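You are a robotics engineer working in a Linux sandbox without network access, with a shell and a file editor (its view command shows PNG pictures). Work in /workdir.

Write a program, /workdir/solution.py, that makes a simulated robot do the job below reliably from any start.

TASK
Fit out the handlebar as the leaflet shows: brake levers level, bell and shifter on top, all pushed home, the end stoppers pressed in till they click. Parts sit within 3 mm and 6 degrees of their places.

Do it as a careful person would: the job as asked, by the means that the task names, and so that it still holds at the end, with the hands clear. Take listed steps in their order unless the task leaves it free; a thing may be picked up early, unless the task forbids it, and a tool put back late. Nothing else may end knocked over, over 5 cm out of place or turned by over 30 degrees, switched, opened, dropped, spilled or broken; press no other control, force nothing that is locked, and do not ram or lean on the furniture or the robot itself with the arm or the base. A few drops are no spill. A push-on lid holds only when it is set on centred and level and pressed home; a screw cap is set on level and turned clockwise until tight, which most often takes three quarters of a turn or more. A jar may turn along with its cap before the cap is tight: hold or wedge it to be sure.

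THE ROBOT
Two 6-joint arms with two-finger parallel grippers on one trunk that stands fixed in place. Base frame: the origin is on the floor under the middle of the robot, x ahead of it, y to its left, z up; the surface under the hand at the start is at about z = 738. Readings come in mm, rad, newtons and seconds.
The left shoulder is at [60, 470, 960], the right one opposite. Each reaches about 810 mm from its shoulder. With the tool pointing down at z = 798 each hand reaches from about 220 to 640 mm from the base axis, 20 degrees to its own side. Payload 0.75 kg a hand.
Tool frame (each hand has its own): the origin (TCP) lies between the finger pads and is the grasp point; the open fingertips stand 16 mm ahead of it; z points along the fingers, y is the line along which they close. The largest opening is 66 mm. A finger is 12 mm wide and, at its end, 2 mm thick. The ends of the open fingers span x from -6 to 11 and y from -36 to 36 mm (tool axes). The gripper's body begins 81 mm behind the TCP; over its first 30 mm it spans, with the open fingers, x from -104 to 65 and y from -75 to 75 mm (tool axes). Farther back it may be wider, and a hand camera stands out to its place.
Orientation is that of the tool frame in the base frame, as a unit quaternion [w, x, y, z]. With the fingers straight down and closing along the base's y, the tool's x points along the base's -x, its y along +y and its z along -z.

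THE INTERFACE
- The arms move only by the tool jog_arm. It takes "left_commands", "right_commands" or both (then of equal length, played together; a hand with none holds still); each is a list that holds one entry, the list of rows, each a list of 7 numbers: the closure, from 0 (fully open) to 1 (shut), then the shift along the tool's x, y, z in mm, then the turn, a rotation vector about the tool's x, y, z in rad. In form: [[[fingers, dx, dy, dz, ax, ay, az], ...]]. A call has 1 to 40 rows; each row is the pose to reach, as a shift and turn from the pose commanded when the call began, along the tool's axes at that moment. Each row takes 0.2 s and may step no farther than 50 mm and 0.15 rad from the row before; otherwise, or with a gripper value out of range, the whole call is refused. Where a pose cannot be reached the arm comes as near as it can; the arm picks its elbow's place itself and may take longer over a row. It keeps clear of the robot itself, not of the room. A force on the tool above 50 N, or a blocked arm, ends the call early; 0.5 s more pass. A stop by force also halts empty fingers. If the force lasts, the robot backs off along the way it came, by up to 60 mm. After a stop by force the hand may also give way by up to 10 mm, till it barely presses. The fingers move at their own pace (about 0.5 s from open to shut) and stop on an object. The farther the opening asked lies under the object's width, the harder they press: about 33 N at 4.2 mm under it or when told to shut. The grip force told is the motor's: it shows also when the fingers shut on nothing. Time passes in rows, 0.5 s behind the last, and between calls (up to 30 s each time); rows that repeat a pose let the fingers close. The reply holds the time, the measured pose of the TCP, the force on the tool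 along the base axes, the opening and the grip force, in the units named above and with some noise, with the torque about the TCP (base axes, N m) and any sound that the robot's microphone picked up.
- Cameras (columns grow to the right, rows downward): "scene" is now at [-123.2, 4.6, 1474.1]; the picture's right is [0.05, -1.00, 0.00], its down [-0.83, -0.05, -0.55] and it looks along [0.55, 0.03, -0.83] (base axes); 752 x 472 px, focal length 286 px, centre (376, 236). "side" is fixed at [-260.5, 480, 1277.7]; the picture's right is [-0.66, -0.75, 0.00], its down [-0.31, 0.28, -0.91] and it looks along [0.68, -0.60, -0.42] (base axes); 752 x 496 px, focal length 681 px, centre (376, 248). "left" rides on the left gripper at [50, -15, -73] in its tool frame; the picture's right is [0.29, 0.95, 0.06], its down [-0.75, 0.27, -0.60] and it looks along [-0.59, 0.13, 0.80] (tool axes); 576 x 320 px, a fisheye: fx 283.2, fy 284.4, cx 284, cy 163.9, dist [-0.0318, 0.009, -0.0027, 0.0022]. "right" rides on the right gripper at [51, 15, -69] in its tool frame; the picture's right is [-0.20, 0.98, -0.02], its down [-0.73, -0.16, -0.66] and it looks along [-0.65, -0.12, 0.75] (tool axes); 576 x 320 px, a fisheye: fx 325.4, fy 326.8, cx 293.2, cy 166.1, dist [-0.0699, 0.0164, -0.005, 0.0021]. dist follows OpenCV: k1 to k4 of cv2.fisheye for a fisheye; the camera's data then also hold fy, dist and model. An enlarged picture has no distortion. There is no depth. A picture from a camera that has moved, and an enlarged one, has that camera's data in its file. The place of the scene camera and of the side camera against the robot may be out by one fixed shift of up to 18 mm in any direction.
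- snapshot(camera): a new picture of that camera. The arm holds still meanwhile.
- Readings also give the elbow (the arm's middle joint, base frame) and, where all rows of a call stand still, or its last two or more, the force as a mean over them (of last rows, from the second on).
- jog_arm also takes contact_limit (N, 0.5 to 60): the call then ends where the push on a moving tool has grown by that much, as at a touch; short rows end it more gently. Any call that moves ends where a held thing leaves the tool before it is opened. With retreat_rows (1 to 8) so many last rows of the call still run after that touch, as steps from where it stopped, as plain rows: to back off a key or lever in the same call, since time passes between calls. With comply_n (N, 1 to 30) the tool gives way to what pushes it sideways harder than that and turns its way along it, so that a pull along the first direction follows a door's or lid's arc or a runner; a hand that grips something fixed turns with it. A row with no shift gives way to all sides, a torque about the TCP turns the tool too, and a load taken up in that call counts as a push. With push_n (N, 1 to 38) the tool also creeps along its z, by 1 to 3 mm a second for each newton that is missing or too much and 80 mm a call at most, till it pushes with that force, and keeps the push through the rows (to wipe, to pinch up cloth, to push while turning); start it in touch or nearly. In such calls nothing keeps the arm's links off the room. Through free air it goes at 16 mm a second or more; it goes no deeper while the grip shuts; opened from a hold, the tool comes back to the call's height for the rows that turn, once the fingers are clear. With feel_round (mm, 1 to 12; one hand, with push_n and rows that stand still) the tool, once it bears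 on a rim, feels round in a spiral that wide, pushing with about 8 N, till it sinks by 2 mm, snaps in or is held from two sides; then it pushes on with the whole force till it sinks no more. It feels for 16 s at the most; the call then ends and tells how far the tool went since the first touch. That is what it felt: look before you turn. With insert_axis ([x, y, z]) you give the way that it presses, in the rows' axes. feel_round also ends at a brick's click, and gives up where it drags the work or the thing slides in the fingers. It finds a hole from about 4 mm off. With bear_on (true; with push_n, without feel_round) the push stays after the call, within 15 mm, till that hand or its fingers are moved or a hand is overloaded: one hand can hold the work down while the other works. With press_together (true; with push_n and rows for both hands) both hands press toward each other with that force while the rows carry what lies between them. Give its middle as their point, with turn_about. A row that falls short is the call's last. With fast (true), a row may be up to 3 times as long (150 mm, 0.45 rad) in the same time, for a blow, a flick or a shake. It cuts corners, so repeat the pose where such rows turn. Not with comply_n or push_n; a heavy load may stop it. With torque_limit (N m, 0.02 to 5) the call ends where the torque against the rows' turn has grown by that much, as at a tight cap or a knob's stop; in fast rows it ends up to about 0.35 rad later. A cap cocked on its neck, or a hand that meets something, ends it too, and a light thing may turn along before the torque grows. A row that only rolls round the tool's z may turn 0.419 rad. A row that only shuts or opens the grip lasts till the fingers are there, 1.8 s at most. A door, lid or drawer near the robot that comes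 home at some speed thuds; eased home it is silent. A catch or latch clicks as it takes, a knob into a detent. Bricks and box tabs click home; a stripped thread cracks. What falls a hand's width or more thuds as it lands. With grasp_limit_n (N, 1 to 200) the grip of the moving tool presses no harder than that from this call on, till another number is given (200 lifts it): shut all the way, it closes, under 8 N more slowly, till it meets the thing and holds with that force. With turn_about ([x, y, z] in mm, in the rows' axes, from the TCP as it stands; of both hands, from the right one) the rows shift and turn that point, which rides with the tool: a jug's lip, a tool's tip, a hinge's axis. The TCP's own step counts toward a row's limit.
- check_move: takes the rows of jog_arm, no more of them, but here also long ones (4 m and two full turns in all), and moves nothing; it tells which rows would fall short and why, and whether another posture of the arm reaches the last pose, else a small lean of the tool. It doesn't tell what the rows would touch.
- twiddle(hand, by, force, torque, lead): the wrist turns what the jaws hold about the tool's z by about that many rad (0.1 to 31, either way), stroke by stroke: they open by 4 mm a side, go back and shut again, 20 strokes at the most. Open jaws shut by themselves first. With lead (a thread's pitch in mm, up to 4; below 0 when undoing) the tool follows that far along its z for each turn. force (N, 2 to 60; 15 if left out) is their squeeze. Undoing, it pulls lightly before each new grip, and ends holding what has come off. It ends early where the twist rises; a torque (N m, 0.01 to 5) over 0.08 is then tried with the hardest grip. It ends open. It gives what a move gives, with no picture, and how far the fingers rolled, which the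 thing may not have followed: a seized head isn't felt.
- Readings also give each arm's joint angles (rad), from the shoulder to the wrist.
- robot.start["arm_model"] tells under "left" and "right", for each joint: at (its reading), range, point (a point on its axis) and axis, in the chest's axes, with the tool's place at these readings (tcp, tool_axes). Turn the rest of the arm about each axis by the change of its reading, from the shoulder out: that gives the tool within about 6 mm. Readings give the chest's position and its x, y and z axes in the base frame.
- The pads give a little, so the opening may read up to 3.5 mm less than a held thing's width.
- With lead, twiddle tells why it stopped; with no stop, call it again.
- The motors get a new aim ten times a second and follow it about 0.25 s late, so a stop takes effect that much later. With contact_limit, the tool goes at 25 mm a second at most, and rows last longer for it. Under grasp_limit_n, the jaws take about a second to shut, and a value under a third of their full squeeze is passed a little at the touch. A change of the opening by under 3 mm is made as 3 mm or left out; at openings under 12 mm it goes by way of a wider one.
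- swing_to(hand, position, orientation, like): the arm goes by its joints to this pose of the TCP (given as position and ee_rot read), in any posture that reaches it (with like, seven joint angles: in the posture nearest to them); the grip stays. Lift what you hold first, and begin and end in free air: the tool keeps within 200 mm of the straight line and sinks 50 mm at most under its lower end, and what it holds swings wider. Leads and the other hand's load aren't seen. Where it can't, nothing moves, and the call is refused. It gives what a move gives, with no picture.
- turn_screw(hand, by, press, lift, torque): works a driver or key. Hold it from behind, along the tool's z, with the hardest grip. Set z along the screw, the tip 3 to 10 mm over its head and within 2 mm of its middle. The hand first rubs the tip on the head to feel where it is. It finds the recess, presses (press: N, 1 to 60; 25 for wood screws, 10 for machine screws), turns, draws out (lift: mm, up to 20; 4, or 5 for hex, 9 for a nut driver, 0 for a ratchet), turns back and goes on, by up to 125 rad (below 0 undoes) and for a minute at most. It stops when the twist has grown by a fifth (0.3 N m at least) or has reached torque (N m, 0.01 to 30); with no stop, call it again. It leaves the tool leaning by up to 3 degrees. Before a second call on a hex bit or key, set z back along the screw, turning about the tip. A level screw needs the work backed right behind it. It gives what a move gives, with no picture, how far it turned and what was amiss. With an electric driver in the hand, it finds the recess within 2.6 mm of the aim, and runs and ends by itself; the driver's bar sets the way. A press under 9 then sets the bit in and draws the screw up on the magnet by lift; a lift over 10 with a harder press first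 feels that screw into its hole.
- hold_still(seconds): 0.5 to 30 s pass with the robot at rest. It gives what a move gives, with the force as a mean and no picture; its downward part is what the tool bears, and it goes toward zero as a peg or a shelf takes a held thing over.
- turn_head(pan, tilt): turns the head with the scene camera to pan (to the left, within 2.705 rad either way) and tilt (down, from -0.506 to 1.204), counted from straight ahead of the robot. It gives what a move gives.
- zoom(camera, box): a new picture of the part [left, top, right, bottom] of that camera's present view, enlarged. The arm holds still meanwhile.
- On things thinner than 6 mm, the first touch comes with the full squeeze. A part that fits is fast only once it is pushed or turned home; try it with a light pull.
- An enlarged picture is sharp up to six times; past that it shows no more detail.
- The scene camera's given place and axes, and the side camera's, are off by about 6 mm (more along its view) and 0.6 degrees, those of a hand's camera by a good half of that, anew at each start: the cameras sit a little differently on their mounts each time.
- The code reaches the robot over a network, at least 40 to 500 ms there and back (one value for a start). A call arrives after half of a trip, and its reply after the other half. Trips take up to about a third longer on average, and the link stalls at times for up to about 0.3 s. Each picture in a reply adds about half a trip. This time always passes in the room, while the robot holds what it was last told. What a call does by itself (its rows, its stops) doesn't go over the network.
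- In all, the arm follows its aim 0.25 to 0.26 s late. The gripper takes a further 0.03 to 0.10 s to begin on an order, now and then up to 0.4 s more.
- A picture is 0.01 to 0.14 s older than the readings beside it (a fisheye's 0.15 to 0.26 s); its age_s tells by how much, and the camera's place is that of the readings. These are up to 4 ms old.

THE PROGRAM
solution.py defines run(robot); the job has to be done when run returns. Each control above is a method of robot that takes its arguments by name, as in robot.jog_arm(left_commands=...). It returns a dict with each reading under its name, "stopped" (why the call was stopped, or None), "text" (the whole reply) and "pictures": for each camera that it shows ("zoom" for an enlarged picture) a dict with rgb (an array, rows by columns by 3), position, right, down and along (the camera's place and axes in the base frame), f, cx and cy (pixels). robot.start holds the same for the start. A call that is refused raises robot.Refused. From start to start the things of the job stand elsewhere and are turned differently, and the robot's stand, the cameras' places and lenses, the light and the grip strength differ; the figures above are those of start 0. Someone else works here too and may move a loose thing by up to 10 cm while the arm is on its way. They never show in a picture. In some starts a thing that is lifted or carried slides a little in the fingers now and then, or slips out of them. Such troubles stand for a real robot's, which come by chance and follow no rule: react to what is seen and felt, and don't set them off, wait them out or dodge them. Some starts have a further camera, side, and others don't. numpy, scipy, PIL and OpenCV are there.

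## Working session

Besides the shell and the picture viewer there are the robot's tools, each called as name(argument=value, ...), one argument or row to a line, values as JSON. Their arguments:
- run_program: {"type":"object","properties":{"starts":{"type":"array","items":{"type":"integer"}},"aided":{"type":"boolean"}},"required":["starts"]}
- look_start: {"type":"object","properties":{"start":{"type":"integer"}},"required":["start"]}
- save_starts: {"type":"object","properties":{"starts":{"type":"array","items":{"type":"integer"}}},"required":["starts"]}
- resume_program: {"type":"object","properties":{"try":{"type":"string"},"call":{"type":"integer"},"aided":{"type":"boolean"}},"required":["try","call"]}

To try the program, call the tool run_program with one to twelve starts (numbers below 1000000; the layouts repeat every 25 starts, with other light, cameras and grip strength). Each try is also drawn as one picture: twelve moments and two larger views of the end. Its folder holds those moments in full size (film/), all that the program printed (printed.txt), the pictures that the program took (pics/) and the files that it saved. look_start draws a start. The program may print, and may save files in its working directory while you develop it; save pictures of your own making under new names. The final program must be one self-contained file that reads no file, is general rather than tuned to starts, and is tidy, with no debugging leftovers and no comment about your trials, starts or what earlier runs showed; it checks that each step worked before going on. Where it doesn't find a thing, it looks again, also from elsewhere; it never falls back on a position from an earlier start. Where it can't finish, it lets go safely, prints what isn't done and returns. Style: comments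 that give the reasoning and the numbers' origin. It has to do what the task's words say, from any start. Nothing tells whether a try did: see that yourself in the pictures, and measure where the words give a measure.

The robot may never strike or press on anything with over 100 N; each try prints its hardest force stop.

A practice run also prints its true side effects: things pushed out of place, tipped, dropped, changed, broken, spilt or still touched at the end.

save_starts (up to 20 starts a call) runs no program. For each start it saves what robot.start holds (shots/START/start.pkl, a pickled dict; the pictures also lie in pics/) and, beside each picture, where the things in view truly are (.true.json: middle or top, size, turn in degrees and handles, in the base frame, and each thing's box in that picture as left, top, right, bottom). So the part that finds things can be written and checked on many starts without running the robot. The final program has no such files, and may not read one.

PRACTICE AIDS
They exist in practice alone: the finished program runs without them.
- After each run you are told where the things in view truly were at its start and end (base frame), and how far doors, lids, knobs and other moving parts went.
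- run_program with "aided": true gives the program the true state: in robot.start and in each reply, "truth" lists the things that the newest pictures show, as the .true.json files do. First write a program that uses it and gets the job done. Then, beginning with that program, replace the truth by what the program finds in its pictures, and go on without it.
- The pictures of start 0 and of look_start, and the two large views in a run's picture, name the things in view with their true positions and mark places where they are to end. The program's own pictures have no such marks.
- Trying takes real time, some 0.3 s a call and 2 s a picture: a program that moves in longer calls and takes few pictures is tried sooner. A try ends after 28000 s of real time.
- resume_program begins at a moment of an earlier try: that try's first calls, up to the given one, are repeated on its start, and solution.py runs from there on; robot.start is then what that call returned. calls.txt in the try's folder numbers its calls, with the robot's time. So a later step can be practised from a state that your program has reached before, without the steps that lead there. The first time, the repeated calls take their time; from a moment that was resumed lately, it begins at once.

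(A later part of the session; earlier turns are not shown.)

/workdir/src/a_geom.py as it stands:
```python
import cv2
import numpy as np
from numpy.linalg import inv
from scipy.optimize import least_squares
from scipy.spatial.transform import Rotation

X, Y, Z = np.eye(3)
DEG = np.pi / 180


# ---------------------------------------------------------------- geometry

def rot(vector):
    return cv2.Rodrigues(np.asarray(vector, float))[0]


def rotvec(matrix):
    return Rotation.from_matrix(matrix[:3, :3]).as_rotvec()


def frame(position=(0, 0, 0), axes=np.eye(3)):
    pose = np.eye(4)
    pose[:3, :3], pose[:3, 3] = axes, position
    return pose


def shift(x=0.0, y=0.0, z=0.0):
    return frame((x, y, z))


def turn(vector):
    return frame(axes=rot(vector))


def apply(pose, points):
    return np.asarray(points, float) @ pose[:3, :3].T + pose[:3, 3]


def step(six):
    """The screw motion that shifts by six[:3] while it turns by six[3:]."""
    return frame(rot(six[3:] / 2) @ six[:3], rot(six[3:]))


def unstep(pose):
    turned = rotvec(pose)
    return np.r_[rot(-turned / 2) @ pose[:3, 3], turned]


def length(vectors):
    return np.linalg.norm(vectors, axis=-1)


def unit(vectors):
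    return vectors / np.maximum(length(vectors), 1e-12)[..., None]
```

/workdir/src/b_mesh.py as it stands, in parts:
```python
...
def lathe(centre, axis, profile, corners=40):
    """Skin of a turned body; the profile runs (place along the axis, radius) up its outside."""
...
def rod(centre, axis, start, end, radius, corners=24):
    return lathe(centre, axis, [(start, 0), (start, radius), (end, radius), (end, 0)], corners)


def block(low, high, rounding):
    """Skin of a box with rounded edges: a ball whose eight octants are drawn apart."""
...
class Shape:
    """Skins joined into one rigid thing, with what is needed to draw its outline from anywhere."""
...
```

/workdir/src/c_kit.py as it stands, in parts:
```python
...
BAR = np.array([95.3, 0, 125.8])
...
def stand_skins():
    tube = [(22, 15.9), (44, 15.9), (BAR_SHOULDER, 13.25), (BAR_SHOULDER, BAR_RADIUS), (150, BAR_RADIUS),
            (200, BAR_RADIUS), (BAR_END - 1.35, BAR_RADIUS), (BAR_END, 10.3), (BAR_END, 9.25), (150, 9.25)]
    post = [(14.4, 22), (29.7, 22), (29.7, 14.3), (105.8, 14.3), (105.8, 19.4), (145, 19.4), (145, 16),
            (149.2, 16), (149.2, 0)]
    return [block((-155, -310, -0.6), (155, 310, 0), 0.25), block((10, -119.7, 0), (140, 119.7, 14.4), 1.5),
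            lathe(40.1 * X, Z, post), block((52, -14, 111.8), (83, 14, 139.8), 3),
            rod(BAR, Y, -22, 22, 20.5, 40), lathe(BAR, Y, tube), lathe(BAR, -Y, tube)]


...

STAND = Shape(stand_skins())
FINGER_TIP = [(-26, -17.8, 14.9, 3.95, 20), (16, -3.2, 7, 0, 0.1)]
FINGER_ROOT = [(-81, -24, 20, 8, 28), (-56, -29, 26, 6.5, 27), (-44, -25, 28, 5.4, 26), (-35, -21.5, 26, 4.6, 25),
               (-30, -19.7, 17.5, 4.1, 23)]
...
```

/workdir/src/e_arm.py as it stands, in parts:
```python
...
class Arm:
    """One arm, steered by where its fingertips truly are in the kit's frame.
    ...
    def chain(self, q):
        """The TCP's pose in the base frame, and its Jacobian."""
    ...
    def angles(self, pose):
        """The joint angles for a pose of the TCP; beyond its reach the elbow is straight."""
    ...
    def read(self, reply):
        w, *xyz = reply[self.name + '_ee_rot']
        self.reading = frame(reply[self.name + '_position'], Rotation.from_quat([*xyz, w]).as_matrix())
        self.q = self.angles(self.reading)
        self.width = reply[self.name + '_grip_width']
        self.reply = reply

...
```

```bash
cd /workdir && cat src/f_job.py dev/harness.py dev/t1.py dev/t2.py mk.sh tr.sh ov.py dev/lib.py
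```

```text
# ---------------------------------------------------------------- the job

class Trouble(Exception):
    """A step that did not work."""


def sided(pose, side):
    """A pose on the left half, or its mirror image for side -1."""
    mirror = np.diag([1, side, 1, 1])
    return mirror @ pose @ mirror


def leaning(back, out=0.0, spin=0.0):
    """A left hand that points down with its camera outboard, spun, then leant outboard and back."""
    down = frame(axes=np.transpose([Y, X, -Z]))
    return turn(-back * DEG * Y) @ turn(-out * DEG * X) @ turn(spin * DEG * Z) @ down


class Part:
    """A part of the kit: pose is in the kit's frame, or in the hand's while it is held."""

    def __init__(self, kind, side, skins, rack, front, home):
        self.kind, self.side = kind, side
        self.name = f"{'left' if side > 0 else 'right'} {kind}"
        self.shape = Shape(skins if side > 0 else mirrored(skins))
        self.pose = sided(rack, side)
        self.front, self.home = front, home
        self.round = kind in ('collar', 'grip', 'stopper')
        self.holder = None

    def on_bar(self, y, back=0.0):
        return frame(BAR + self.side * y * Y) @ turn(-back * DEG * Y)

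    def place(self):
        return self.pose if self.holder is None else self.holder.hand() @ self.pose


def leaflet_order():
    lever_rack = frame((-36.7, 165.6, 30.3), rot(np.radians([18.5, 22.5, 0])))
    both = (1, -1)
    return ([Part('lever', side, lever_skins(), lever_rack, 9, 94) for side in both]
            + [Part('bell', 1, bell_skins(), shift(-45, 70, 21.7), 8, 111),
               Part('shifter', -1, shifter_skins(), shift(-45, 70, 21.7), 8, 111)]
            + [Part('collar', side, [ring(9.85)], shift(-120, 120, 26.6), 5, 124) for side in both]
            + [Part('grip', side, grip_skins(), shift(-120, 225, 26.6), 54, 183) for side in both]
            + [Part('stopper', side, stopper_skins(), shift(-120, 50, 26.5), 18, BAR_END) for side in both])


def upright(pose):
    """The same pose of a round part, rolled about its axis till its z points up."""
    across = unit(np.cross(pose[:3, 1], Z))
    return frame(pose[:3, 3], np.transpose([across, pose[:3, 1], np.cross(across, pose[:3, 1])]))


class Job:
    def __init__(self, robot):
        self.robot = robot
        self.arms = {1: Arm(robot, 'left', 1), -1: Arm(robot, 'right', -1)}
        self.parts = leaflet_order()

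    def screens(self, arm, but=None):
        back = inv(arm.camera())
        return arm.finger_screens() + [(part.shape, back @ part.place()) for part in self.parts if part is not but]

    def look(self, arm, target, angle=0.55):
        view = arm.view(target, angle)
        view.located = arm.learn(view, STAND, lambda errors: inv(arm.camera(errors)), self.screens(arm), 0.5)
        return view

    def measure(self, arm, view, part, mm, degrees):
        camera = arm.camera()
        degrees = np.ones(3) * degrees * [1, 0.01 if part.round else 1, 1]
        found = best_fit(view, part.shape, inv(camera) @ part.place(), scatter_of(mm, degrees), self.screens(arm, part))
        if found.score < 0.35:
            return False
        part.pose = camera @ found.pose if part.holder is None else inv(part.holder.hand()) @ camera @ found.pose
        return True

    def survey(self):
        for side, arm in self.arms.items():
            arm.swing(sided(shift(350, 420, 1080) @ leaning(0), side))
        self.robot.turn_head(pan=0, tilt=0.87)
        picture = self.robot.zoom(camera='scene', box=[126, 79, 626, 393])['pictures']['zoom']
        camera, view = picture_pose(picture), View(picture)
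        guesses = [shift(430, y, z) @ turn(yaw * DEG * Z)
                   for y in (-100, 100) for z in (690, 715, 740) for yaw in range(-24, 25, 3)]
        found = max((fit(view, STAND, inv(camera) @ guess, scatter_of(20, (1, 1, 3)))
                     for guess in sweep(View(picture, 160 / picture['f']), camera, STAND, guesses, 105)),
                    key=lambda f: f.score)
        if found.score < 0.5:
            raise Trouble('the handlebar is not to be seen')
        kit = camera @ scaled(found.pose, 0.96)
        for side, arm in self.arms.items():
            arm.kit = frame(kit[:3, 3], rot(rotvec(kit) * Z))

    def calibrate(self, arm):
        for k, pose in enumerate((shift(-20, 300, 250) @ leaning(0), shift(-90, 110, 200) @ leaning(15, 0, 80),
                                  shift(-60, 300, 150) @ leaning(40, -10), shift(-100, 250, 120) @ leaning(0))):
            arm.travel(sided(pose, arm.side))
            view = self.look(arm, arm.hand()[:3, 3], 0.7)
            if k in (1, 3):
                arm.learn_bracket(view)

    def park(self, arm):
        here = arm.hand()
        arm.travel(shift(z=max(0, 200 - here[2, 3])) @ here, sided(shift(-60, 330, 220) @ leaning(0), arm.side))

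    def pick(self, part, grasp, opening):
        arm = self.arms[part.side]
        grasp = sided(grasp, part.side)
        arm.opening = opening
        over = part.pose @ grasp @ shift(z=-45)
        arm.travel(shift(z=40) @ over, over)
        if not self.measure(arm, self.look(arm, part.pose[:3, 3], 0.6), part, (10, 15, 1.5), (2, 2, 9)):
            raise Trouble('not found')
        if part.round:
            part.pose = upright(part.pose)
        arm.move(part.pose @ grasp @ shift(z=-22))
        self.measure(arm, self.look(arm, part.pose[:3, 3]), part, 2, 2)
        arm.move(part.pose @ grasp @ shift(z=-6), 6)
        arm.settle(part.pose @ grasp)
        arm.fingers(0)
        part.pose, part.holder = inv(arm.hand()) @ part.pose, arm
        arm.move(shift(z=45) @ arm.hand(), 9)
        self.measure(arm, self.look(arm, part.place()[:3, 3]), part, 2, 4)

    def offer(self, part, back=0):
        arm = part.holder
        goal = lambda gap: part.on_bar(BAR_END + part.front + gap, back) @ inv(part.pose)
        here = arm.hand()
        arm.travel(shift(z=140 - here[2, 3]) @ here, shift(-90, 0, 15) @ goal(45), goal(30))
        for gap in (12, 6):
            self.measure(arm, self.look(arm, part.place()[:3, 3]), part, 1, 2)
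            arm.move(goal(gap), 4)
        arm.move(goal(3), 2)
        arm.settle(goal(3))
        self.measure(arm, self.look(arm, part.place()[:3, 3]), part, 1, 2)

import pickle, os, sys, time, json, copy
np.set_printoptions(suppress=True,linewidth=200,precision=1)
LOG=[];FITS=[];N=[0]
class Rec:
    def __init__(s,robot):
        s.r=robot; s.start=robot.start; s.Refused=robot.Refused; s.truth=robot.start.get('truth')
    def __getattr__(s,n):
        f=getattr(s.r,n)
        def g(**k):
            N[0]+=1;r=f(**k)
            for p in r.get('pictures',{}).values(): p['n']=N[0]
            LOG.append((N[0],n,k,{a:b for a,b in r.items() if a!='pictures'}))
            if r.get('truth') and n in('zoom','snapshot'): s.truth=r['truth']
            extra=[l for l in r['text'].split('\n') if not l.startswith(('left_','right_','clock','chest','head','left joints','right joints')) and 'times; it has' not in l]
            if extra or r['stopped']: say('TEXT',n,r['stopped'],extra)
            return r
        return g
def say(*a):
    with open('trace.txt','a') as f: print(N[0],*a,file=f)
_bf=best_fit
def best_fit(view,shape,prior,scatter,screens=()):
    t=time.process_time();f=_bf(view,shape,prior,scatter,screens)
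    o=Outline(view,shape,f.pose,screens,4)
    FITS.append((view.picture.get('n'),o.pixels.astype(np.float32),f.score,len(shape.points),f.pose,prior,scatter))
    d=unstep(inv(prior)@f.pose)
    say('  fit',SHAPES.get(len(shape.points),'?'),'%.2f n%d'%(f.score,f.count),d[:3],d[3:]/DEG,'chi %.1f'%np.sqrt(d@inv(scatter)@d),'sd',np.sqrt(np.diag(f.scatter))*np.r_[1,1,1,57,57,57],'%.1fs'%(time.process_time()-t))
    return f
SHAPES={len(p.shape.points):p.kind for p in leaflet_order()};SHAPES[len(STAND.points)]='stand'
_pl=Arm.play
def _play(self,path,*a,**k):
    r=_pl(self,path,*a,**k);g=self.hand(path[-1]);h=self.hand()
    say(self.name[0],sys._getframe(1).f_code.co_name,'at',h[:3,3],'err',(h-g)[:3,3],rotvec(h@inv(g))/DEG,'F',np.round(self.reply[self.name+'_wrist_force']),'w',self.width,'q',np.round(self.q/DEG).astype(int))
    return r
Arm.play=_play
def checkpoint(job,name):
    st=dict(n=N[0],arms={s:{k:v for k,v in a.__dict__.items() if k!='robot'} for s,a in job.arms.items()},
       parts=[{k:(v.side if isinstance(v,Arm) else v) for k,v in p.__dict__.items() if not isinstance(v,Shape) and not callable(v)} for p in job.parts],
       job={k:v for k,v in job.__dict__.items() if k not in('robot','arms','parts')})
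    pickle.dump(st,open(f'cp_{name}.pkl','wb'));say('CHECKPOINT',name)
def restore(rb,path):
    st=pickle.load(open(path,'rb'));N[0]=st['n'];now=rb.start
    rb.start=pickle.load(open('/workdir/shots/0/start.pkl','rb'));job=Job(rb);rb.start=now
    job.__dict__.update(st['job'])
    for s,a in job.arms.items(): a.__dict__.update(st['arms'][s])
    for p,d in zip(job.parts,st['parts']):
        p.pose=d['pose'];p.holder=job.arms.get(d['holder'])
        for k in d:
            if k not in('pose','holder','front','home','kind','name','round'): setattr(p,k,d[k])
    return job
def where(part,t=''):
    d=unstep(inv(part.on_bar(0))@part.place());p=part.place()
    say('PART',part.name,t,p[:3,3]-BAR,'axis',p[[0,2],1]/DEG,'roll %.1f'%(np.arctan2(-p[2,0],p[0,0])/DEG))
def run(robot):
    rb=Rec(robot)
    try: main(rb)
    finally: pickle.dump((LOG,FITS),open('log.pkl','wb'))
def main(rb):
    job=Job(rb);job.survey()
    for a in job.arms.values():
        job.calibrate(a);say(a.errors[:12]*1e3,a.errors[12:15],a.errors[15:18]*1e3,a.errors[18:21],a.errors[30]*100,a.lags.T*1e3)
    checkpoint(job,'cal')
    p=job.parts[4]
    job.pick(p,leaning(0,15)@shift(z=8),50)
    job.offer(p,15);where(p)
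    checkpoint(job,'collar')
    p=job.parts[1]
    job.pick(p,leaning(58,5)@shift(z=6),44)
    job.offer(p,0);where(p)
    checkpoint(job,'lever')
def main(rb):
    job=restore(rb,'/workdir/runs/011_start9/cp_lever.pkl')
    job.arms[-1].lags=np.array([[-.7,-21.4,-6.7,-1,.2,-.4],[2.9,19.9,6.9,4.4,5.1,3.1]]).T/1e3
    for p,back in((job.parts[4],15),(job.parts[1],0)):
        arm=p.holder;goal=lambda y:p.on_bar(y,back)@inv(p.pose);y0=BAR_END+p.front
        def see(t):
            job.measure(arm,job.look(arm,p.place()[:3,3]),p,1.5,3);where(p,t)
        arm.settle(goal(y0+2));where(p)
        for y in(y0-4,y0-12,y0-25,190,150,110,96,92):
            arm.move(goal(y),4,free=False)
            if y in(y0-12,150,92):see(y)
        checkpoint(job,p.kind+'home')
        q=arm.q.copy()
        for F in(3,6,10):
            arm.play([q],force=-p.side*F*Y,free=False)
        see('pushed')
        arm.play([q],free=False)
        p.pose=p.place();p.holder=None
        arm.fingers(40);see('open')
        arm.move(arm.hand()@shift(z=-25),free=False);rb.hold_still(seconds=2)
        job.measure(arm,job.look(arm,p.place()[:3,3]),p,1.5,(3,15,3));where(p)
#!/bin/bash
cd /workdir; cat src/[a-f]*.py dev/harness.py dev/$1.py > solution.py; python -m py_compile solution.py
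#!/bin/bash
d=$1; if [ "$d" = "." ]; then d=$(ls -d /workdir/runs/* | tail -1); else d=$(ls -d /workdir/runs/$d* | head -1); fi
awk -v a=${2:-0} -v b=${3:-99999} '$1>=a && $1<=b' $d/trace.txt | tr -s ' ' | sed 's/\[ /[/g; s/ \]/]/g; s/\.\([] ]\)/\1/g'
import sys,pickle,glob,cv2,numpy as np,os
# usage: ov.py run first last [scale cols]
run=sys.argv[1]
if run=='.': run=sorted(glob.glob('/workdir/runs/*'))[-1]
elif not os.path.isdir(run): run=glob.glob('/workdir/runs/'+run+'*')[0]
a,b=int(sys.argv[2]),int(sys.argv[3]);sc=float(sys.argv[4]) if len(sys.argv)>4 else .6;cols=int(sys.argv[5]) if len(sys.argv)>5 else 5
L,F=pickle.load(open(run+'/log.pkl','rb'));ims=[]
files=sorted((int(os.path.basename(f).split('_')[0]),f) for f in glob.glob(run+'/pics/*.png'))
zs=[l[0] for l in L if l[1] in('zoom','snapshot')];files=files[-len(zs):]
for n,(m,f) in zip(zs,files):
    if not a<=n<=b: continue
    im=cv2.imread(f);im=(255*(im/255.)**.7).astype(np.uint8);im=cv2.resize(im,None,fx=sc,fy=sc,interpolation=cv2.INTER_AREA if sc<1 else cv2.INTER_CUBIC);t=str(n)
    for k,x in enumerate([x for x in F if x[0]==n]):
        t+=' %.2f'%x[2]
        if len(sys.argv)>6: continue
        for u,v in np.round((x[1]+.5)*sc-.5).astype(int): im[v:v+1+(sc>.9),u:u+1+(sc>.9)]=[(0,0,255),(0,255,0),(255,0,255),(255,255,0)][k%4]
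    cv2.putText(im,t,(3,14),0,.5,(255,0,255),2);ims.append(im)
h=max(i.shape[0] for i in ims);w=max(i.shape[1] for i in ims);cols=min(cols,len(ims));W=np.zeros((h*((len(ims)+cols-1)//cols),w*cols,3),np.uint8)
for j,i in enumerate(ims): W[h*(j//cols):h*(j//cols)+i.shape[0],w*(j%cols):w*(j%cols)+i.shape[1]]=i
cv2.imwrite('/workdir/v/o.png',W)
import sys,json,glob,time,pickle,os
for f in sorted(glob.glob('/workdir/src/*.py'))+['/workdir/dev/load.py']: exec(compile(open(f).read(),f,'exec'))
np.set_printoptions(suppress=True,linewidth=200,precision=2)
def campose(p): return frame(p['position'],Rotation.from_matrix(np.c_[p['right'],p['down'],p['along']]).as_matrix())
def draw(view,items,gam=0.7,sc=1,screens=()):
    im=cv2.resize((255*(view.rgb/255.)**gam).astype(np.uint8),None,fx=sc,fy=sc,interpolation=cv2.INTER_CUBIC)
    for i,(sh,T) in enumerate(items):
        o=Outline(view,sh,T,[x for j,x in enumerate(items) if j!=i]+list(screens),5/sc)
        for p,r in zip(o.pixels,o.rim):
            u,v=np.round((p+.5)*sc-.5).astype(int); im[v:v+2,u:u+2]=(255,0,0) if r else (0,255,255)
    return im
def truthframe(truth):
    b=[x for x in truth if x['name']=='handlebar board'][0];st=[x for x in truth if x['name']=='handlebar stand'][0]
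    return frame(b['centre'][:2]+[st['foot_top_z'][0]],rot([0,0,(b['yaw']+90)*DEG])),b['size'][0]/620
```

```bash
cd /workdir && ls runs && cat dev/load.py | head -40 && ./tr.sh 012 | cut -c1-220 | head -120
```

```text
003_start4
004_start9
005_start9
006_start9
007_start18
007_start4
007_start9
008_start9
009_start9
010_start9
011_start9
012_start9
def pics(path):
    L=pickle.load(open(path,'rb'));out=[];last=L[0][2]
    for i,(n,k,r,t) in enumerate(L):
        if 'left_position' in r:last=r
        if n=='zoom': out.append(dict(r['pictures']['zoom'],cam=k['camera'],i=i,state=last))
    return L,out
def sheet(ims,cols,out,scale=1,labels=None):
    import cv2
    ims=[cv2.resize(np.ascontiguousarray(i),None,fx=scale,fy=scale,interpolation=cv2.INTER_AREA if scale<1 else cv2.INTER_CUBIC) for i in ims]
    h=max(i.shape[0] for i in ims);w=max(i.shape[1] for i in ims);W=np.zeros((h*((len(ims)+cols-1)//cols),w*cols,3),np.uint8)
    for j,i in enumerate(ims):
        if labels: cv2.putText(i,str(labels[j]),(3,14),0,0.5,(255,0,255),1)
        W[h*(j//cols):h*(j//cols)+i.shape[0],w*(j%cols):w*(j%cols)+i.shape[1]]=i
    cv2.imwrite(out,W[...,::-1])
68 l move at [96.7 243.4 118.6] err [-0.3 -0.2 0.1] [-0.1 -0 -0.1] F [10 -4 -0] w 29.4 q [-22 35 82 -6 44 71]
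68 PART left collar [-0.4 245.2 0.1] axis [0.1 -0.1] roll -15.0
69 l move at [97.7 240 117.6] err [0.6 2.4 -1] [-0.1 0.1 0.2] F [-12 6 1] w 29.4 q [-23 35 81 -6 44 71]
70 l move at [97.8 232.4 117.7] err [0.7 2.8 -0.8] [0.1 0.2 0.3] F [-9 6 1] w 29.4 q [-24 36 80 -5 45 69]
71 fit stand 0.74 n185 [1.2 1 -0.4] [0.1 0 0.1] chi 4.4 sd [0.3 0.3 0.2 0.1 0.1 0.1] 0.1s
71 fit collar 0.62 n112 [0 -0.2 -0] [0.3 -0 -0.3] chi 0.2 sd [0.1 0.3 0.3 0.5 0 0.6] 0.1s
71 PART left collar 231.4 [0.2 232.9 -0.8] axis [0.1 0.3] roll -14.8
72 l move at [97.6 218 117.2] err [0.4 1.2 -1.3] [0.2 0.1 0.3] F [-8 6 2] w 29.4 q [-25 37 78 -4 45 67]
73 l move at [97.4 188.9 117.5] err [0.3 0.5 -1] [0.2 0.1 0.1] F [-12 8 -1] w 29.4 q [-28 39 74 -3 46 63]
74 l move at [97.5 148.7 117.7] err [0.3 0.3 -0.8] [-0 0.1 0] F [-10 7 -0] w 29.4 q [-32 43 68 -1 48 58]
75 fit stand 0.75 n209 [0.6 -1.6 -0.4] [-0 0 0.1] chi 2.6 sd [0.3 0.2 0.3 0.1 0.1 0.1] 0.1s
75 fit collar 0.44 n80 [0 0 -0.2] [-0.6 -0 0.8] chi 0.3 sd [0.1 0.4 0.3 0.8 0 0.8] 0.1s
75 PART left collar 150 [-0 152 -0.2] axis [-0.5 -0.7] roll -14.9
76 l move at [97 108.5 117.7] err [-0 0.2 -0.9] [-0.2 0.1 0.2] F [-13 11 -0] w 29.4 q [-36 48 59 2 53 53]
77 l move at [97.1 94.7 117.3] err [0.1 0.3 -1.3] [-0.2 0.2 0.2] F [-13 10 -1] w 29.4 q [-37 50 55 2 54 52]
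78 l move at [97.1 90.9 117.4] err [0.1 0.5 -1.3] [-0.2 0.2 0.2] F [-14 11 -1] w 29.4 q [-37 51 54 2 55 51]
79 fit stand 0.75 n185 [0.1 0 -0.2] [-0.1 -0 0.1] chi 1.3 sd [0.2 0.3 0.2 0.1 0.1 0.1] 0.1s
79 fit collar 0.44 n80 [-0.1 0.1 0.2] [0.1 -0 -0.3] chi 0.2 sd [0.1 0.4 0.3 0.8 0 0.8] 0.1s
79 PART left collar 92 [0.2 92.1 -1] axis [0.2 0.1] roll -14.8
79 CHECKPOINT collarhome
80 l main at [97.1 88 118] err [-0.1 -2.4 0.4] [0 -0.5 -0.2] F [10 2 -2] w 29.4 q [-38 51 54 3 54 51]
81 l main at [97.3 87.7 117.9] err [0.1 -2.7 0.3] [0.3 -0.8 -0.3] F [5 13 -3] w 29.4 q [-38 51 54 3 54 51]
82 l main at [84.6 71.2 118.4] err [-12.7 -19.2 0.9] [-0 -1.2 -2] F [16 5 -2] w 29.4 q [-40 51 54 3 54 50]
83 fit stand 0.19 n70 [-1 -0.1 -0.4] [-0.1 0.1 0.1] chi 3.4 sd [0.2 0.4 0.2 0.1 0.1 0.1] 0.1s
83 fit collar 0.47 n85 [-0 0.3 -0.2] [0.2 -0 0.9] chi 0.4 sd [0.1 0.4 0.3 0.8 0 0.8] 0.1s
83 PART left collar pushed [-12.5 73.3 -0.3] axis [1.2 0.1] roll -15.9
84 l main at [84.4 77.2 117.8] err [-12.9 -13.2 0.3] [-0.8 0.8 -0.9] F [8 -15 -0] w 29.4 q [-39 51 54 1 54 51]
86 fit stand 0.16 n58 [-1.4 -0.3 -0.8] [-0.1 0.1 0.1] chi 4.1 sd [0.3 0.4 0.2 0.1 0.1 0.1] 0.1s
86 fit collar 0.45 n82 [-0.1 1.6 -0] [1.6 0 -0.9] chi 1.2 sd [0.1 0.4 0.3 0.8 0 0.8] 0.1s
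86 PART left collar open [-12.6 81 -1] axis [0.5 1.1] roll -14.0
87 l move at [83.7 90.9 140.7] err [-0.6 -0.4 0.1] [-0.1 0.1 0.1] F [15 -13 -0] w 40.5 q [-38 47 56 1 57 51]
89 fit stand 0.13 n45 [0.2 0.2 1.2] [-0 0 -0.2] chi 2.9 sd [0.3 0.5 0.3 0.1 0.1 0.1] 0.1s
89 fit collar 0.48 n71 [-0.4 0.6 -0.1] [0.1 -0 -0.9] chi 0.6 sd [0.1 0.6 0.5 1.1 0.1 1] 0.0s
89 PART left collar [-13 81.6 -1.2] axis [1.4 1.4] roll -13.9
90 r move at [100.5 -261.2 119.7] err [3.3 -13.7 -4.2] [-0.5 0.4 -1.4] F [5 -6 -9] w 29.3 q [34 38 88 -63 26 -8]
91 r move at [100.5 -261.1 120.2] err [3.3 -13.6 -3.7] [-0.3 0.5 -1.7] F [5 -8 -8] w 29.3 q [34 38 88 -63 26 -8]
92 r move at [100.8 -261 121] err [3.6 -13.6 -2.9] [-0.6 0.4 -1.5] F [-0 -14 -10] w 29.3 q [34 38 88 -63 26 -8]
93 r move at [101.5 -260.7 121.6] err [4.3 -13.2 -2.3] [-0.5 0.3 -1.6] F [9 -8 -9] w 29.3 q [34 38 88 -63 26 -8]
94 r move at [93.2 -233.9 123.7] err [-4.1 13.5 -0.1] [0.6 -0.1 1.7] F [14 7 -9] w 29.3 q [37 38 88 -63 25 -8]
95 r move at [93.2 -236.7 123.7] err [-4 10.8 -0.1] [0.2 -0.1 1.5] F [11 8 -11] w 29.3 q [36 37 88 -63 25 -7]
95 PART right lever [-3.9 -238.7 -0.2] axis [-1.5 0.2] roll -0.1
96 r move at [93.9 -236.2 123.6] err [-3.3 5.2 -0.3] [0.1 0.3 0.5] F [-16 -9 1] w 29.3 q [37 38 87 -62 26 -8]
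97 r move at [93.3 -223.8 123.8] err [-3.9 9.7 -0.1] [0.1 0.1 1] F [-10 -9 1] w 29.3 q [38 39 86 -61 27 -8]
98 fit stand 0.34 n102 [-0.1 -0.1 -0.3] [-0 -0.1 0.1] chi 0.6 sd [0.3 0.4 0.3 0.1 0.1 0.1] 0.1s
98 fit lever 0.41 n98 [0.3 -0 -0.1] [2.3 1.3 0.8] chi 0.9 sd [0.3 0.2 0.3 0.3 0.3 0.3] 0.1s
98 PART right lever 235.4 [-3.5 -225.8 -0.2] axis [-1.8 2.4] roll 1.4
99 r move at [93.1 -211.9 123.5] err [-3.9 8.6 -0.4] [-0.1 -0.1 0.6] F [-8 -9 1] w 29.3 q [41 41 84 -65 31 -5]
100 r move at [91.8 -178.8 123.3] err [-5.2 9.3 -0.6] [0 0.3 0.8] F [-9 -10 -0] w 29.3 q [44 44 78 -60 35 -7]
101 r move at [90.5 -138.6 122.7] err [-6.5 9.6 -1.2] [-0.1 0.4 0.9] F [-10 -12 -0] w 29.3 q [47 48 70 -57 39 -10]
102 fit stand 0.28 n102 [-0.5 -0.5 -1.2] [-0.2 0 0.1] chi 1.4 sd [0.3 0.6 0.3 0.1 0.1 0.1] 0.1s
102 fit lever 0.43 n101 [0.2 0.2 -0.1] [0.2 -0.4 0.1] chi 0.3 sd [0.3 0.2 0.3 0.3 0.3 0.3] 0.1s
102 PART right lever 150 [-6.2 -140.2 -1.3] axis [-0.9 0.1] roll -0.0
103 r move at [92.4 -109.3 122.4] err [-4.4 -1 -1.6] [-0.3 0.7 -0.4] F [-18 -23 3] w 29.3 q [50 52 61 -52 45 -13]
104 r move at [98.3 -105.6 122.3] err [1.6 -11.2 -1.7] [-1.4 0.6 -1.4] F [-15 -28 2] w 29.3 q [50 55 57 -52 48 -15]
105 TEXT jog_arm None ['heard: snap']
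105 r move at [100.8 -102.7 122.3] err [4.1 -12.3 -1.7] [-1.5 0.5 -1.1] F [-12 -24 4] w 29.3 q [50 55 56 -51 48 -15]
106 fit stand 0.22 n72 [0.2 -1.1 -1.5] [-0.3 -0 -0] chi 1.7 sd [0.3 0.5 0.3 0.1 0.1 0.1] 0.1s
106 fit lever 0.46 n107 [-0.2 -0.6 0.1] [1.5 3.5 5.6] chi 2.3 sd [0.4 0.2 0.3 0.3 0.3 0.3] 0.1s
106 PART right lever 92 [3.9 -104.8 -1.6] axis [-4.4 0.3] roll 4.0
106 CHECKPOINT leverhome
107 r main at [100.8 -102.6 122.4] err [-0.1 0.1 0] [-0 -0.1 0] F [8 -8 -1] w 29.3 q [50 55 56 -52 48 -15]
108 r main at [89.7 -83.4 122.3] err [-11.2 19.3 0] [0.9 -0.2 1.8] F [1 -15 -4] w 29.3 q [52 55 56 -51 47 -15]
109 r main at [88.5 -78.1 122.4] err [-12.4 24.6 0.1] [1.6 -0.4 2.7] F [22 -1 -6] w 29.3 q [52 55 56 -52 46 -15]
110 fit stand 0.22 n73 [-0.9 -0.2 -0.9] [-0 -0.1 0.2] chi 1.7 sd [0.3 0.6 0.2 0.1 0.1 0.1] 0.1s
110 fit lever 0.41 n94 [0.1 -0.2 -0] [-0.1 -1.3 -3.5] chi 1.2 sd [0.4 0.2 0.3 0.3 0.3 0.3] 0.1s
110 PART right lever pushed [-8.2 -80.6 -1.6] axis [-3.7 1.5] roll 2.3
111 r main at [87.2 -80.1 122.8] err [-13.7 22.6 0.4] [1.4 0.2 2.1] F [-6 -0 -9] w 29.3 q [52 55 56 -51 47 -15]
113 fit stand 0.22 n84 [-0.1 0.1 -1.8] [0 -0.3 0.1] chi 2.2 sd [0.2 0.4 0.3 0.1 0.1 0.1] 0.1s
113 fit lever 0.47 n120 [0.4 0.5 -0.7] [-0.3 -0.2 0.7] chi 0.7 sd [0.3 0.3 0.3 0.2 0.3 0.3] 0.1s
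113 PART right lever open [-9.2 -82.1 -1.9] axis [-3.7 1.1] roll 2.7
114 r move at [71.1 -83.4 146.8] err [-5.9 9.5 6.7] [0.5 -0.5 0.9] F [12 14 -4] w 40.3 q [54 51 59 -51 50 -14]
116 fit stand 0.24 n92 [-0.6 -0.5 -1.1] [0 -0.1 0] chi 1.6 sd [0.3 0.6 0.3 0.1 0.1 0.1] 0.1s
116 fit lever 0.61 n141 [-0.1 -0.2 -0.2] [-1.3 -1.1 -0.2] chi 0.5 sd [0.5 0.3 0.4 0.2 0.3 0.3] 0.3s
116 PART right lever [-9.3 -82.3 -2.1] axis [-3.6 -0.3] roll 1.5
```

View /workdir/start0/pics/000_side.png

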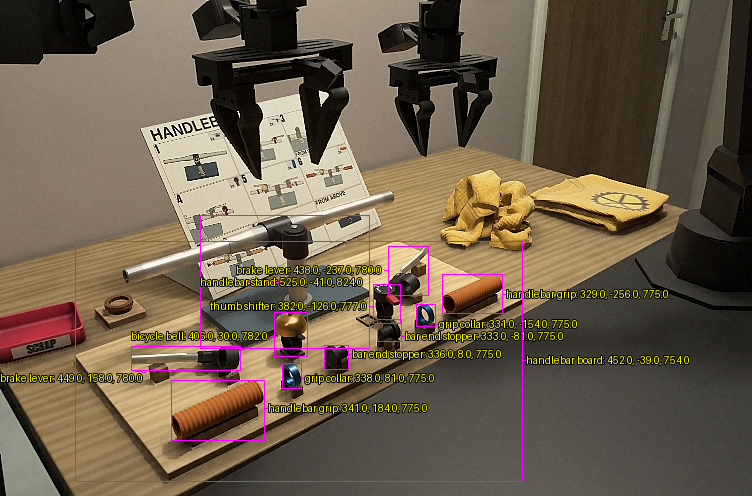

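```bash
cd /workdir && cat > /tmp/b1.py <<'E'
exec(open('/workdir/dev/lib.py').read())
class R: start=pickle.load(open('/workdir/shots/9/start.pkl','rb'))
st=pickle.load(open('/workdir/runs/011_start9/cp_lever.pkl','rb'))
L,F=pickle.load(open('/workdir/runs/012_start9/log.pkl','rb'))
for side,name in((1,'left'),(-1,'right')):
    a=Arm(R,name,side);a.__dict__.update(st['arms'][side]);cmd=a.chain(a.aim)[0]
    for n,fn,k,r in L:
        if fn=='jog_arm' and name+'_commands' in k:
            row=np.array(k[name+'_commands'][0][-1]);cmd=cmd@frame(row[1:4],rot(row[4:]))
            a.read(r);aim=a.angles(cmd);J=a.chain(a.q)[1]
            w=np.r_[r[name+'_wrist_force'],np.array(r[name+'_wrist_torque'])*1e3]
            print(n,name[0],np.round((aim-a.q)*1e3,1),np.round(-J.T@w/1e3,2),w[:3])
E
python /tmp/b1.py
```

```text
68 l [ -3.  -31.1  -0.9   1.2  -2.9  -6.9] [-0.33  0.31  3.11  0.03  1.73 -0.  ] [10.3 -3.8 -0.3]
69 l [ -8.7  -3.6 -16.    4.    4.5  -9.5] [-0.63 -0.61 -3.99 -0.23 -2.38  0.03] [-11.5   6.5   0.6]
70 l [ -8.3  -4.2 -13.5  -0.4   0.3  -5.1] [-0.93 -0.42 -3.38 -0.27 -2.23  0.02] [-9.3  6.4  1.2]
72 l [ -3.7  -6.4 -11.3  -6.2  -0.2   2.2] [-1.11  0.03 -2.7  -0.29 -1.9   0.02] [-7.9  6.3  1.8]
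73 l [-3.3 -6.8 -9.7 -3.1 -1.2 -2.1] [-0.57 -1.17 -4.49 -0.15 -2.53  0.02] [-12.3   8.   -0.7]
74 l [ -4.4  -5.8 -11.4   1.9   1.2  -7.2] [-0.24 -0.83 -3.55  0.   -2.21  0.05] [-10.2   6.9  -0.1]
76 l [ -4.3  -3.9 -16.1   3.4   6.3  -3.5] [-0.7  -1.22 -4.5  -0.08 -2.9   0.03] [-12.9  10.7  -0.5]
77 l [ -4.6  -5.7 -14.1   3.8   4.2  -3.6] [-0.21 -1.31 -4.37  0.05 -2.86 -0.01] [-13.   10.2  -0.7]
78 l [ -5.   -5.6 -14.    4.2   3.5  -4.5] [-0.35 -1.48 -4.81  0.04 -3.17  0.03] [-14.2  11.4  -0.8]
80 l [-26.6 -28.9  -7.7 -16.4  -5.1   3. ] [-4.56 -0.98  0.95 -1.18  0.98  0.08] [10.4  1.5 -2.2]
81 l [-53.4 -45.6  -2.6 -32.  -13.    9.2] [-8.1  -1.87 -1.73 -2.26 -0.57  0.07] [ 5.4 12.6 -3.4]
82 l [-60.6 -54.6  -8.  -41.  -17.1  15.1] [-8.79 -1.15  1.19 -2.56  1.07  0.13] [16.2  5.1 -2.4]
84 l [ 26.2 -41.8  -6.   11.4   2.5   6.7] [3.58 1.27 4.35 0.89 3.17 0.03] [  8.5 -14.6  -0.1]
85 l [ 12.5 -42.3  -5.8   4.7  -2.4   6. ] [ 1.4  -1.64  0.5   0.42  1.15  0.02] [ 3.5 -5.7 -3.9]
87 l [  1.8 -48.6  -0.7  -0.4   1.4   0.7] [ 0.41  0.92  5.16 -0.01  3.96 -0.04] [ 15.4 -12.7  -0.5]
90 r [ 24.1 -50.7 -18.3   7.3  -6.1  -5.8] [ 4.06 -4.99 -3.02 -0.15 -1.16  0.08] [ 5.2 -5.8 -9.2]
91 r [ 31.6 -52.6 -18.1   1.6 -11.9  -4.9] [ 4.85 -4.47 -3.05 -0.25 -1.48 -0.07] [ 4.6 -7.5 -8.1]
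92 r [ 38.3 -54.2 -17.1  -7.9 -18.4   2. ] [ 6.49 -6.21 -6.24 -0.51 -2.58  0.08] [ -0.5 -13.8 -10.4]
93 r [ 45.9 -56.6 -10.5 -10.1 -23.4   5. ] [ 6.62 -4.8  -2.46 -0.04 -1.88 -0.08] [ 9.1 -8.4 -8.9]
94 r [ 13.9 -55.   -1.5  -9.5  -0.9   4.9] [ 0.9  -3.89  1.43  0.17  0.78 -0.07] [14.2  6.6 -8.6]
95 r [  0.1 -53.9  -4.7  -1.1  12.1  -0. ] [-1.11 -4.89  0.32  0.01  1.65  0.08] [ 10.9   7.6 -10.7]
96 r [ -1.6  -6.  -19.   -7.8   6.7   3.6] [-0.14 -0.52 -5.2  -0.83 -1.6   0.05] [-16.2  -9.    1.3]
97 r [  4.   -9.1 -15.   -5.7   7.4   7.5] [ 1.58 -0.2  -3.6  -0.58 -1.53 -0.08] [-9.8 -9.2  1.1]
99 r [  2.7 -11.2 -14.8  -0.2   0.2  -6.6] [ 1.83 -0.28 -3.27 -0.64 -1.5  -0.07] [-8.2 -9.   0.9]
100 r [  3.4 -10.3 -12.5  -9.    1.8   4.6] [ 1.63 -0.89 -3.94 -0.66 -1.75  0.03] [ -9.4 -10.2  -0.1]
101 r [  2.5 -11.3 -12.4  -9.1   0.4   6.1] [ 1.76 -0.95 -4.04 -0.67 -2.1   0.04] [ -9.8 -11.6  -0.1]
103 r [ 16.2  -4.7 -24.6  -6.4  -5.9  -2.6] [ 3.65 -0.27 -6.39 -0.93 -4.6   0.03] [-18.3 -23.1   2.6]
104 r [ 30.7  -8.6 -19.2  -0.7 -21.1   6.4] [ 7.2  -0.73 -6.76 -0.41 -5.57  0.14] [-15.2 -27.9   2.1]
105 r [ 35.2 -10.4 -17.4  -0.8 -29.3  18.2] [ 7.09  0.35 -5.36 -0.14 -5.54  0.17] [-12.4 -24.2   4.4]
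107 r [ 49.9 -36.  -14.8   5.1 -15.   -5.7] [ 7.11 -0.85 -0.7   0.7  -1.35 -0.02] [ 8.2 -7.8 -1.1]
108 r [ 50.7 -30.7 -22.    6.6 -12.5 -16.5] [ 8.24 -3.32 -4.31 -0.07 -3.53 -0.25] [  1.1 -15.3  -3.9]
109 r [ 93.3 -63.4 -16.5   5.1 -15.  -18.8] [10.56 -3.59  0.24  1.06 -0.68 -0.25] [22.2 -1.1 -6.4]
111 r [-27.  -29.7 -15.2  -9.5  20.4 -10.1] [-2.64 -5.54 -3.83 -1.39  0.17 -0.04] [-5.6 -0.2 -9.3]
112 r [ -6.7 -30.8 -13.4  -2.3   3.3  -8.2] [-0.46 -1.45 -1.49 -0.65 -0.24 -0.09] [-3.  -1.9 -2.2]
114 r [  3.1 -50.9  -1.1   0.8   4.9  -1.4] [-1.49 -1.25  3.04  0.43  3.1   0.01] [11.8 13.6 -3.6]
```

```bash
cd /workdir && cat /tmp/a5.py; python - <<'E'
import re
p='/workdir/src/c_kit.py';s=open(p).read()
s=s.replace("""    return [block((-155, -310, -0.6), (155, 310, 0), 0.25), block((10, -119.7, 0), (140, 119.7, 14.4), 1.5),
            lathe(40.1 * X, Z, post), block((52, -14, 111.8), (83, 14, 139.8), 3),
            rod(BAR, Y, -22, 22, 20.5, 40), lathe(BAR, Y, tube), lathe(BAR, -Y, tube)]""",
"""    return [block((10, -119.7, 0), (140, 119.7, 14.4), 1.5), lathe(40.1 * X, Z, post),
            block((52, -14, 111.8), (83, 14, 139.8), 3), rod(BAR, Y, -22, 22, 20.5, 40),
            lathe(BAR, Y, tube), lathe(BAR, -Y, tube)]""")
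s=s.replace("STAND = Shape(stand_skins())\n","STAND = Shape(stand_skins())\nSTAND_AND_BOARD = Shape(stand_skins() + [block((-155, -310, -0.6), (155, 310, 0), 0.25)])\n")
open(p,'w').write(s)
p='/workdir/src/a_geom.py';s=open(p).read()
s=s.replace("from scipy.optimize import least_squares\n","")
open(p,'w').write(s)
E
cat > /tmp/b2.py <<'E'
exec(open('/workdir/dev/lib.py').read())
rows=[]
for n in range(25):
    class R: start=pickle.load(open(f'/workdir/shots/{n}/start.pkl','rb'))
    tr=json.load(open(glob.glob(f'/workdir/shots/{n}/pics/*scene.true.json')[0]))
    print(n,type(tr)) if n==0 else 0
    break
print(R.start['arm_model']['left'])
a=Arm(R,'left',1);print(a.low/DEG,a.high/DEG)
E
python /tmp/b2.py
```

```text
exec(open('/workdir/dev/all.py').read())
np.set_printoptions(precision=0)
def aik(K,T):
    # analytic seed: wrist centre
    w0=inv(frame(K.p,K.R))@np.r_[K.pt[4],1];w=(T@w0)[:3]-K.pt[1]
    l1=length(K.pt[2]-K.pt[1]);l2=length(K.pt[4]-K.pt[2]);d=length(w)
    if d>l1+l2: return np.array([0,0,-(d-l1-l2),0,0,0])
    q=K.at.copy();T0=frame(K.p,K.R)
    def wc(q):
        p,R,J=K.fk(q);c=p+R@w0[:3];return c,J[:3,:3]+np.cross(J[3:,:3].T,c-p).T
    for i in range(40):
        c,J=wc(q);d=np.linalg.solve(J,w+K.pt[1]-c);q[:3]+=d*min(1,.3/(abs(d).max()+1e-12))
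        if abs(d).max()<1e-5:break
    q[3:]=0;p,R,J=K.fk(q);a,b=J[3:,3],J[3:,4];B=np.c_[a,b,np.cross(a,b)]
    e=Rotation.from_matrix(B.T@T[:3,:3]@R.T@B).as_euler('XYX');q[3:]=e*[1,1,np.sign(J[3:,5]@a)]
    return np.degrees(q)
def O(sg,ro,th,sp=0): return rot([0,-ro*DEG,0])@rot([-sg*th*DEG,0,0])@down(sg*(90+sp)*DEG)
lay=[]
for st in range(25):
    s0=pickle.load(open(f'shots/{st}/start.pkl','rb'));tr=json.load(open(f'shots/{st}/pics/000_scene.true.json'))['things']
    Tb,s=truthframe(tr);s*=600/620
    for h,sg in(('left',1),('right',-1)): lay.append((st,sg,Kin(s0['arm_model'][h]),Tb,s))
def Q(l,T):
    T=T.copy();T[:3,3]*=l[4];return aik(l[2],l[3]@T)
if __name__=='__main__':
  K=lay[0][2];print(length(K.pt[2]-K.pt[1]),length(K.pt[4]-K.pt[2]),length(K.p-K.pt[4]))
  def show(name,f):
    q=np.array([Q(l,f(l[1])) for l in lay]);ok=q[:,2]>0
    print('%-28s'%name,'unreach',(~ok).sum(),'sh max',q[ok,1].max().round(),'elb',np.sort(q[:,2])[[0,3,25]],'|j4|',np.sort(abs(q[ok,3]))[[-1,-4]],'j5',np.sort(q[ok,4])[[0,3,-1]],'j6',np.sort(q[ok,5])[[0,-1]])
  for th in(-10,0,10,20):
    g=lambda sg:frame(axes=O(sg,55,th))
    show(f'lever pick {th}',lambda sg:frame((-37,sg*166,30),rot(np.array([sg*18.5,22.5,0])*DEG))@g(sg))
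    for y in(270,170,94):show(f'lever {y} {th}',lambda sg:shift(95,sg*y,126)@g(sg))
  for ro in(15,25,35):
    g=lambda sg:frame((0,0,33),O(sg,ro,0,90))
    show(f'bell pick {ro}',lambda sg:shift(-45,sg*60,22)@g(sg))
    for y in(270,111):show(f'bell {y} {ro}',lambda sg:shift(95,sg*y,126)@g(sg))
  for ro,th in((0,0),(15,0),(30,0),(0,25),(15,25),(30,25)):
    g=lambda sg:frame((0,0,8),O(sg,ro,th))
    for y in(50,200):show(f'A pick {y} {ro} {th}',lambda sg:shift(-120,sg*y,26)@g(sg))
    for y in(300,124):show(f'A {y} {ro} {th}',lambda sg:shift(95,sg*y,126)@g(sg))
0 <class 'dict'>
{'at': [1.03882, 0.14504, 0.00017, 1.27671, 0.0007, 1.73102, 1.03865], 'range': [[-3.05433, 3.05433], [-1.81514, 1.22173], [0.0, 0.0], [0.03491, 3.10669], [-3.05433, 3.05433], [-1.8326, 2.19911], [-3.05433, 3.05433]], 'point': [[60.0, 470.0, -48.1], [60.0, 470.0, 0.0], [60.0, 470.0, 0.0], [111.9, 381.8, 288.2], [212.2, 211.4, 317.9], [262.4, 126.2, 332.8], [261.7, 127.2, 228.0]], 'axis': [[0.0, 0.0, -1.0], [0.8618, 0.5073, 0.0], [0.0, 0.0, 0.0], [0.8618, 0.5073, 0.0], [-0.5017, 0.8522, -0.1484], [0.8618, 0.5072, -0.0007], [0.0063, -0.0094, 0.9999]], 'slides': [False, False, False, False, False, False, False], 'tcp': [261.2, 128.1, 133.0], 'tool_axes': [[-1.0, -0.0006, 0.0055], [-0.0006, 1.0, 0.0094], [-0.0055, 0.0094, -0.9999]]}
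[-175.01  -92.8    -9.22 -175.02 -105.05 -175.03] [174.99  81.2  166.78 174.98 125.95 174.97]
```

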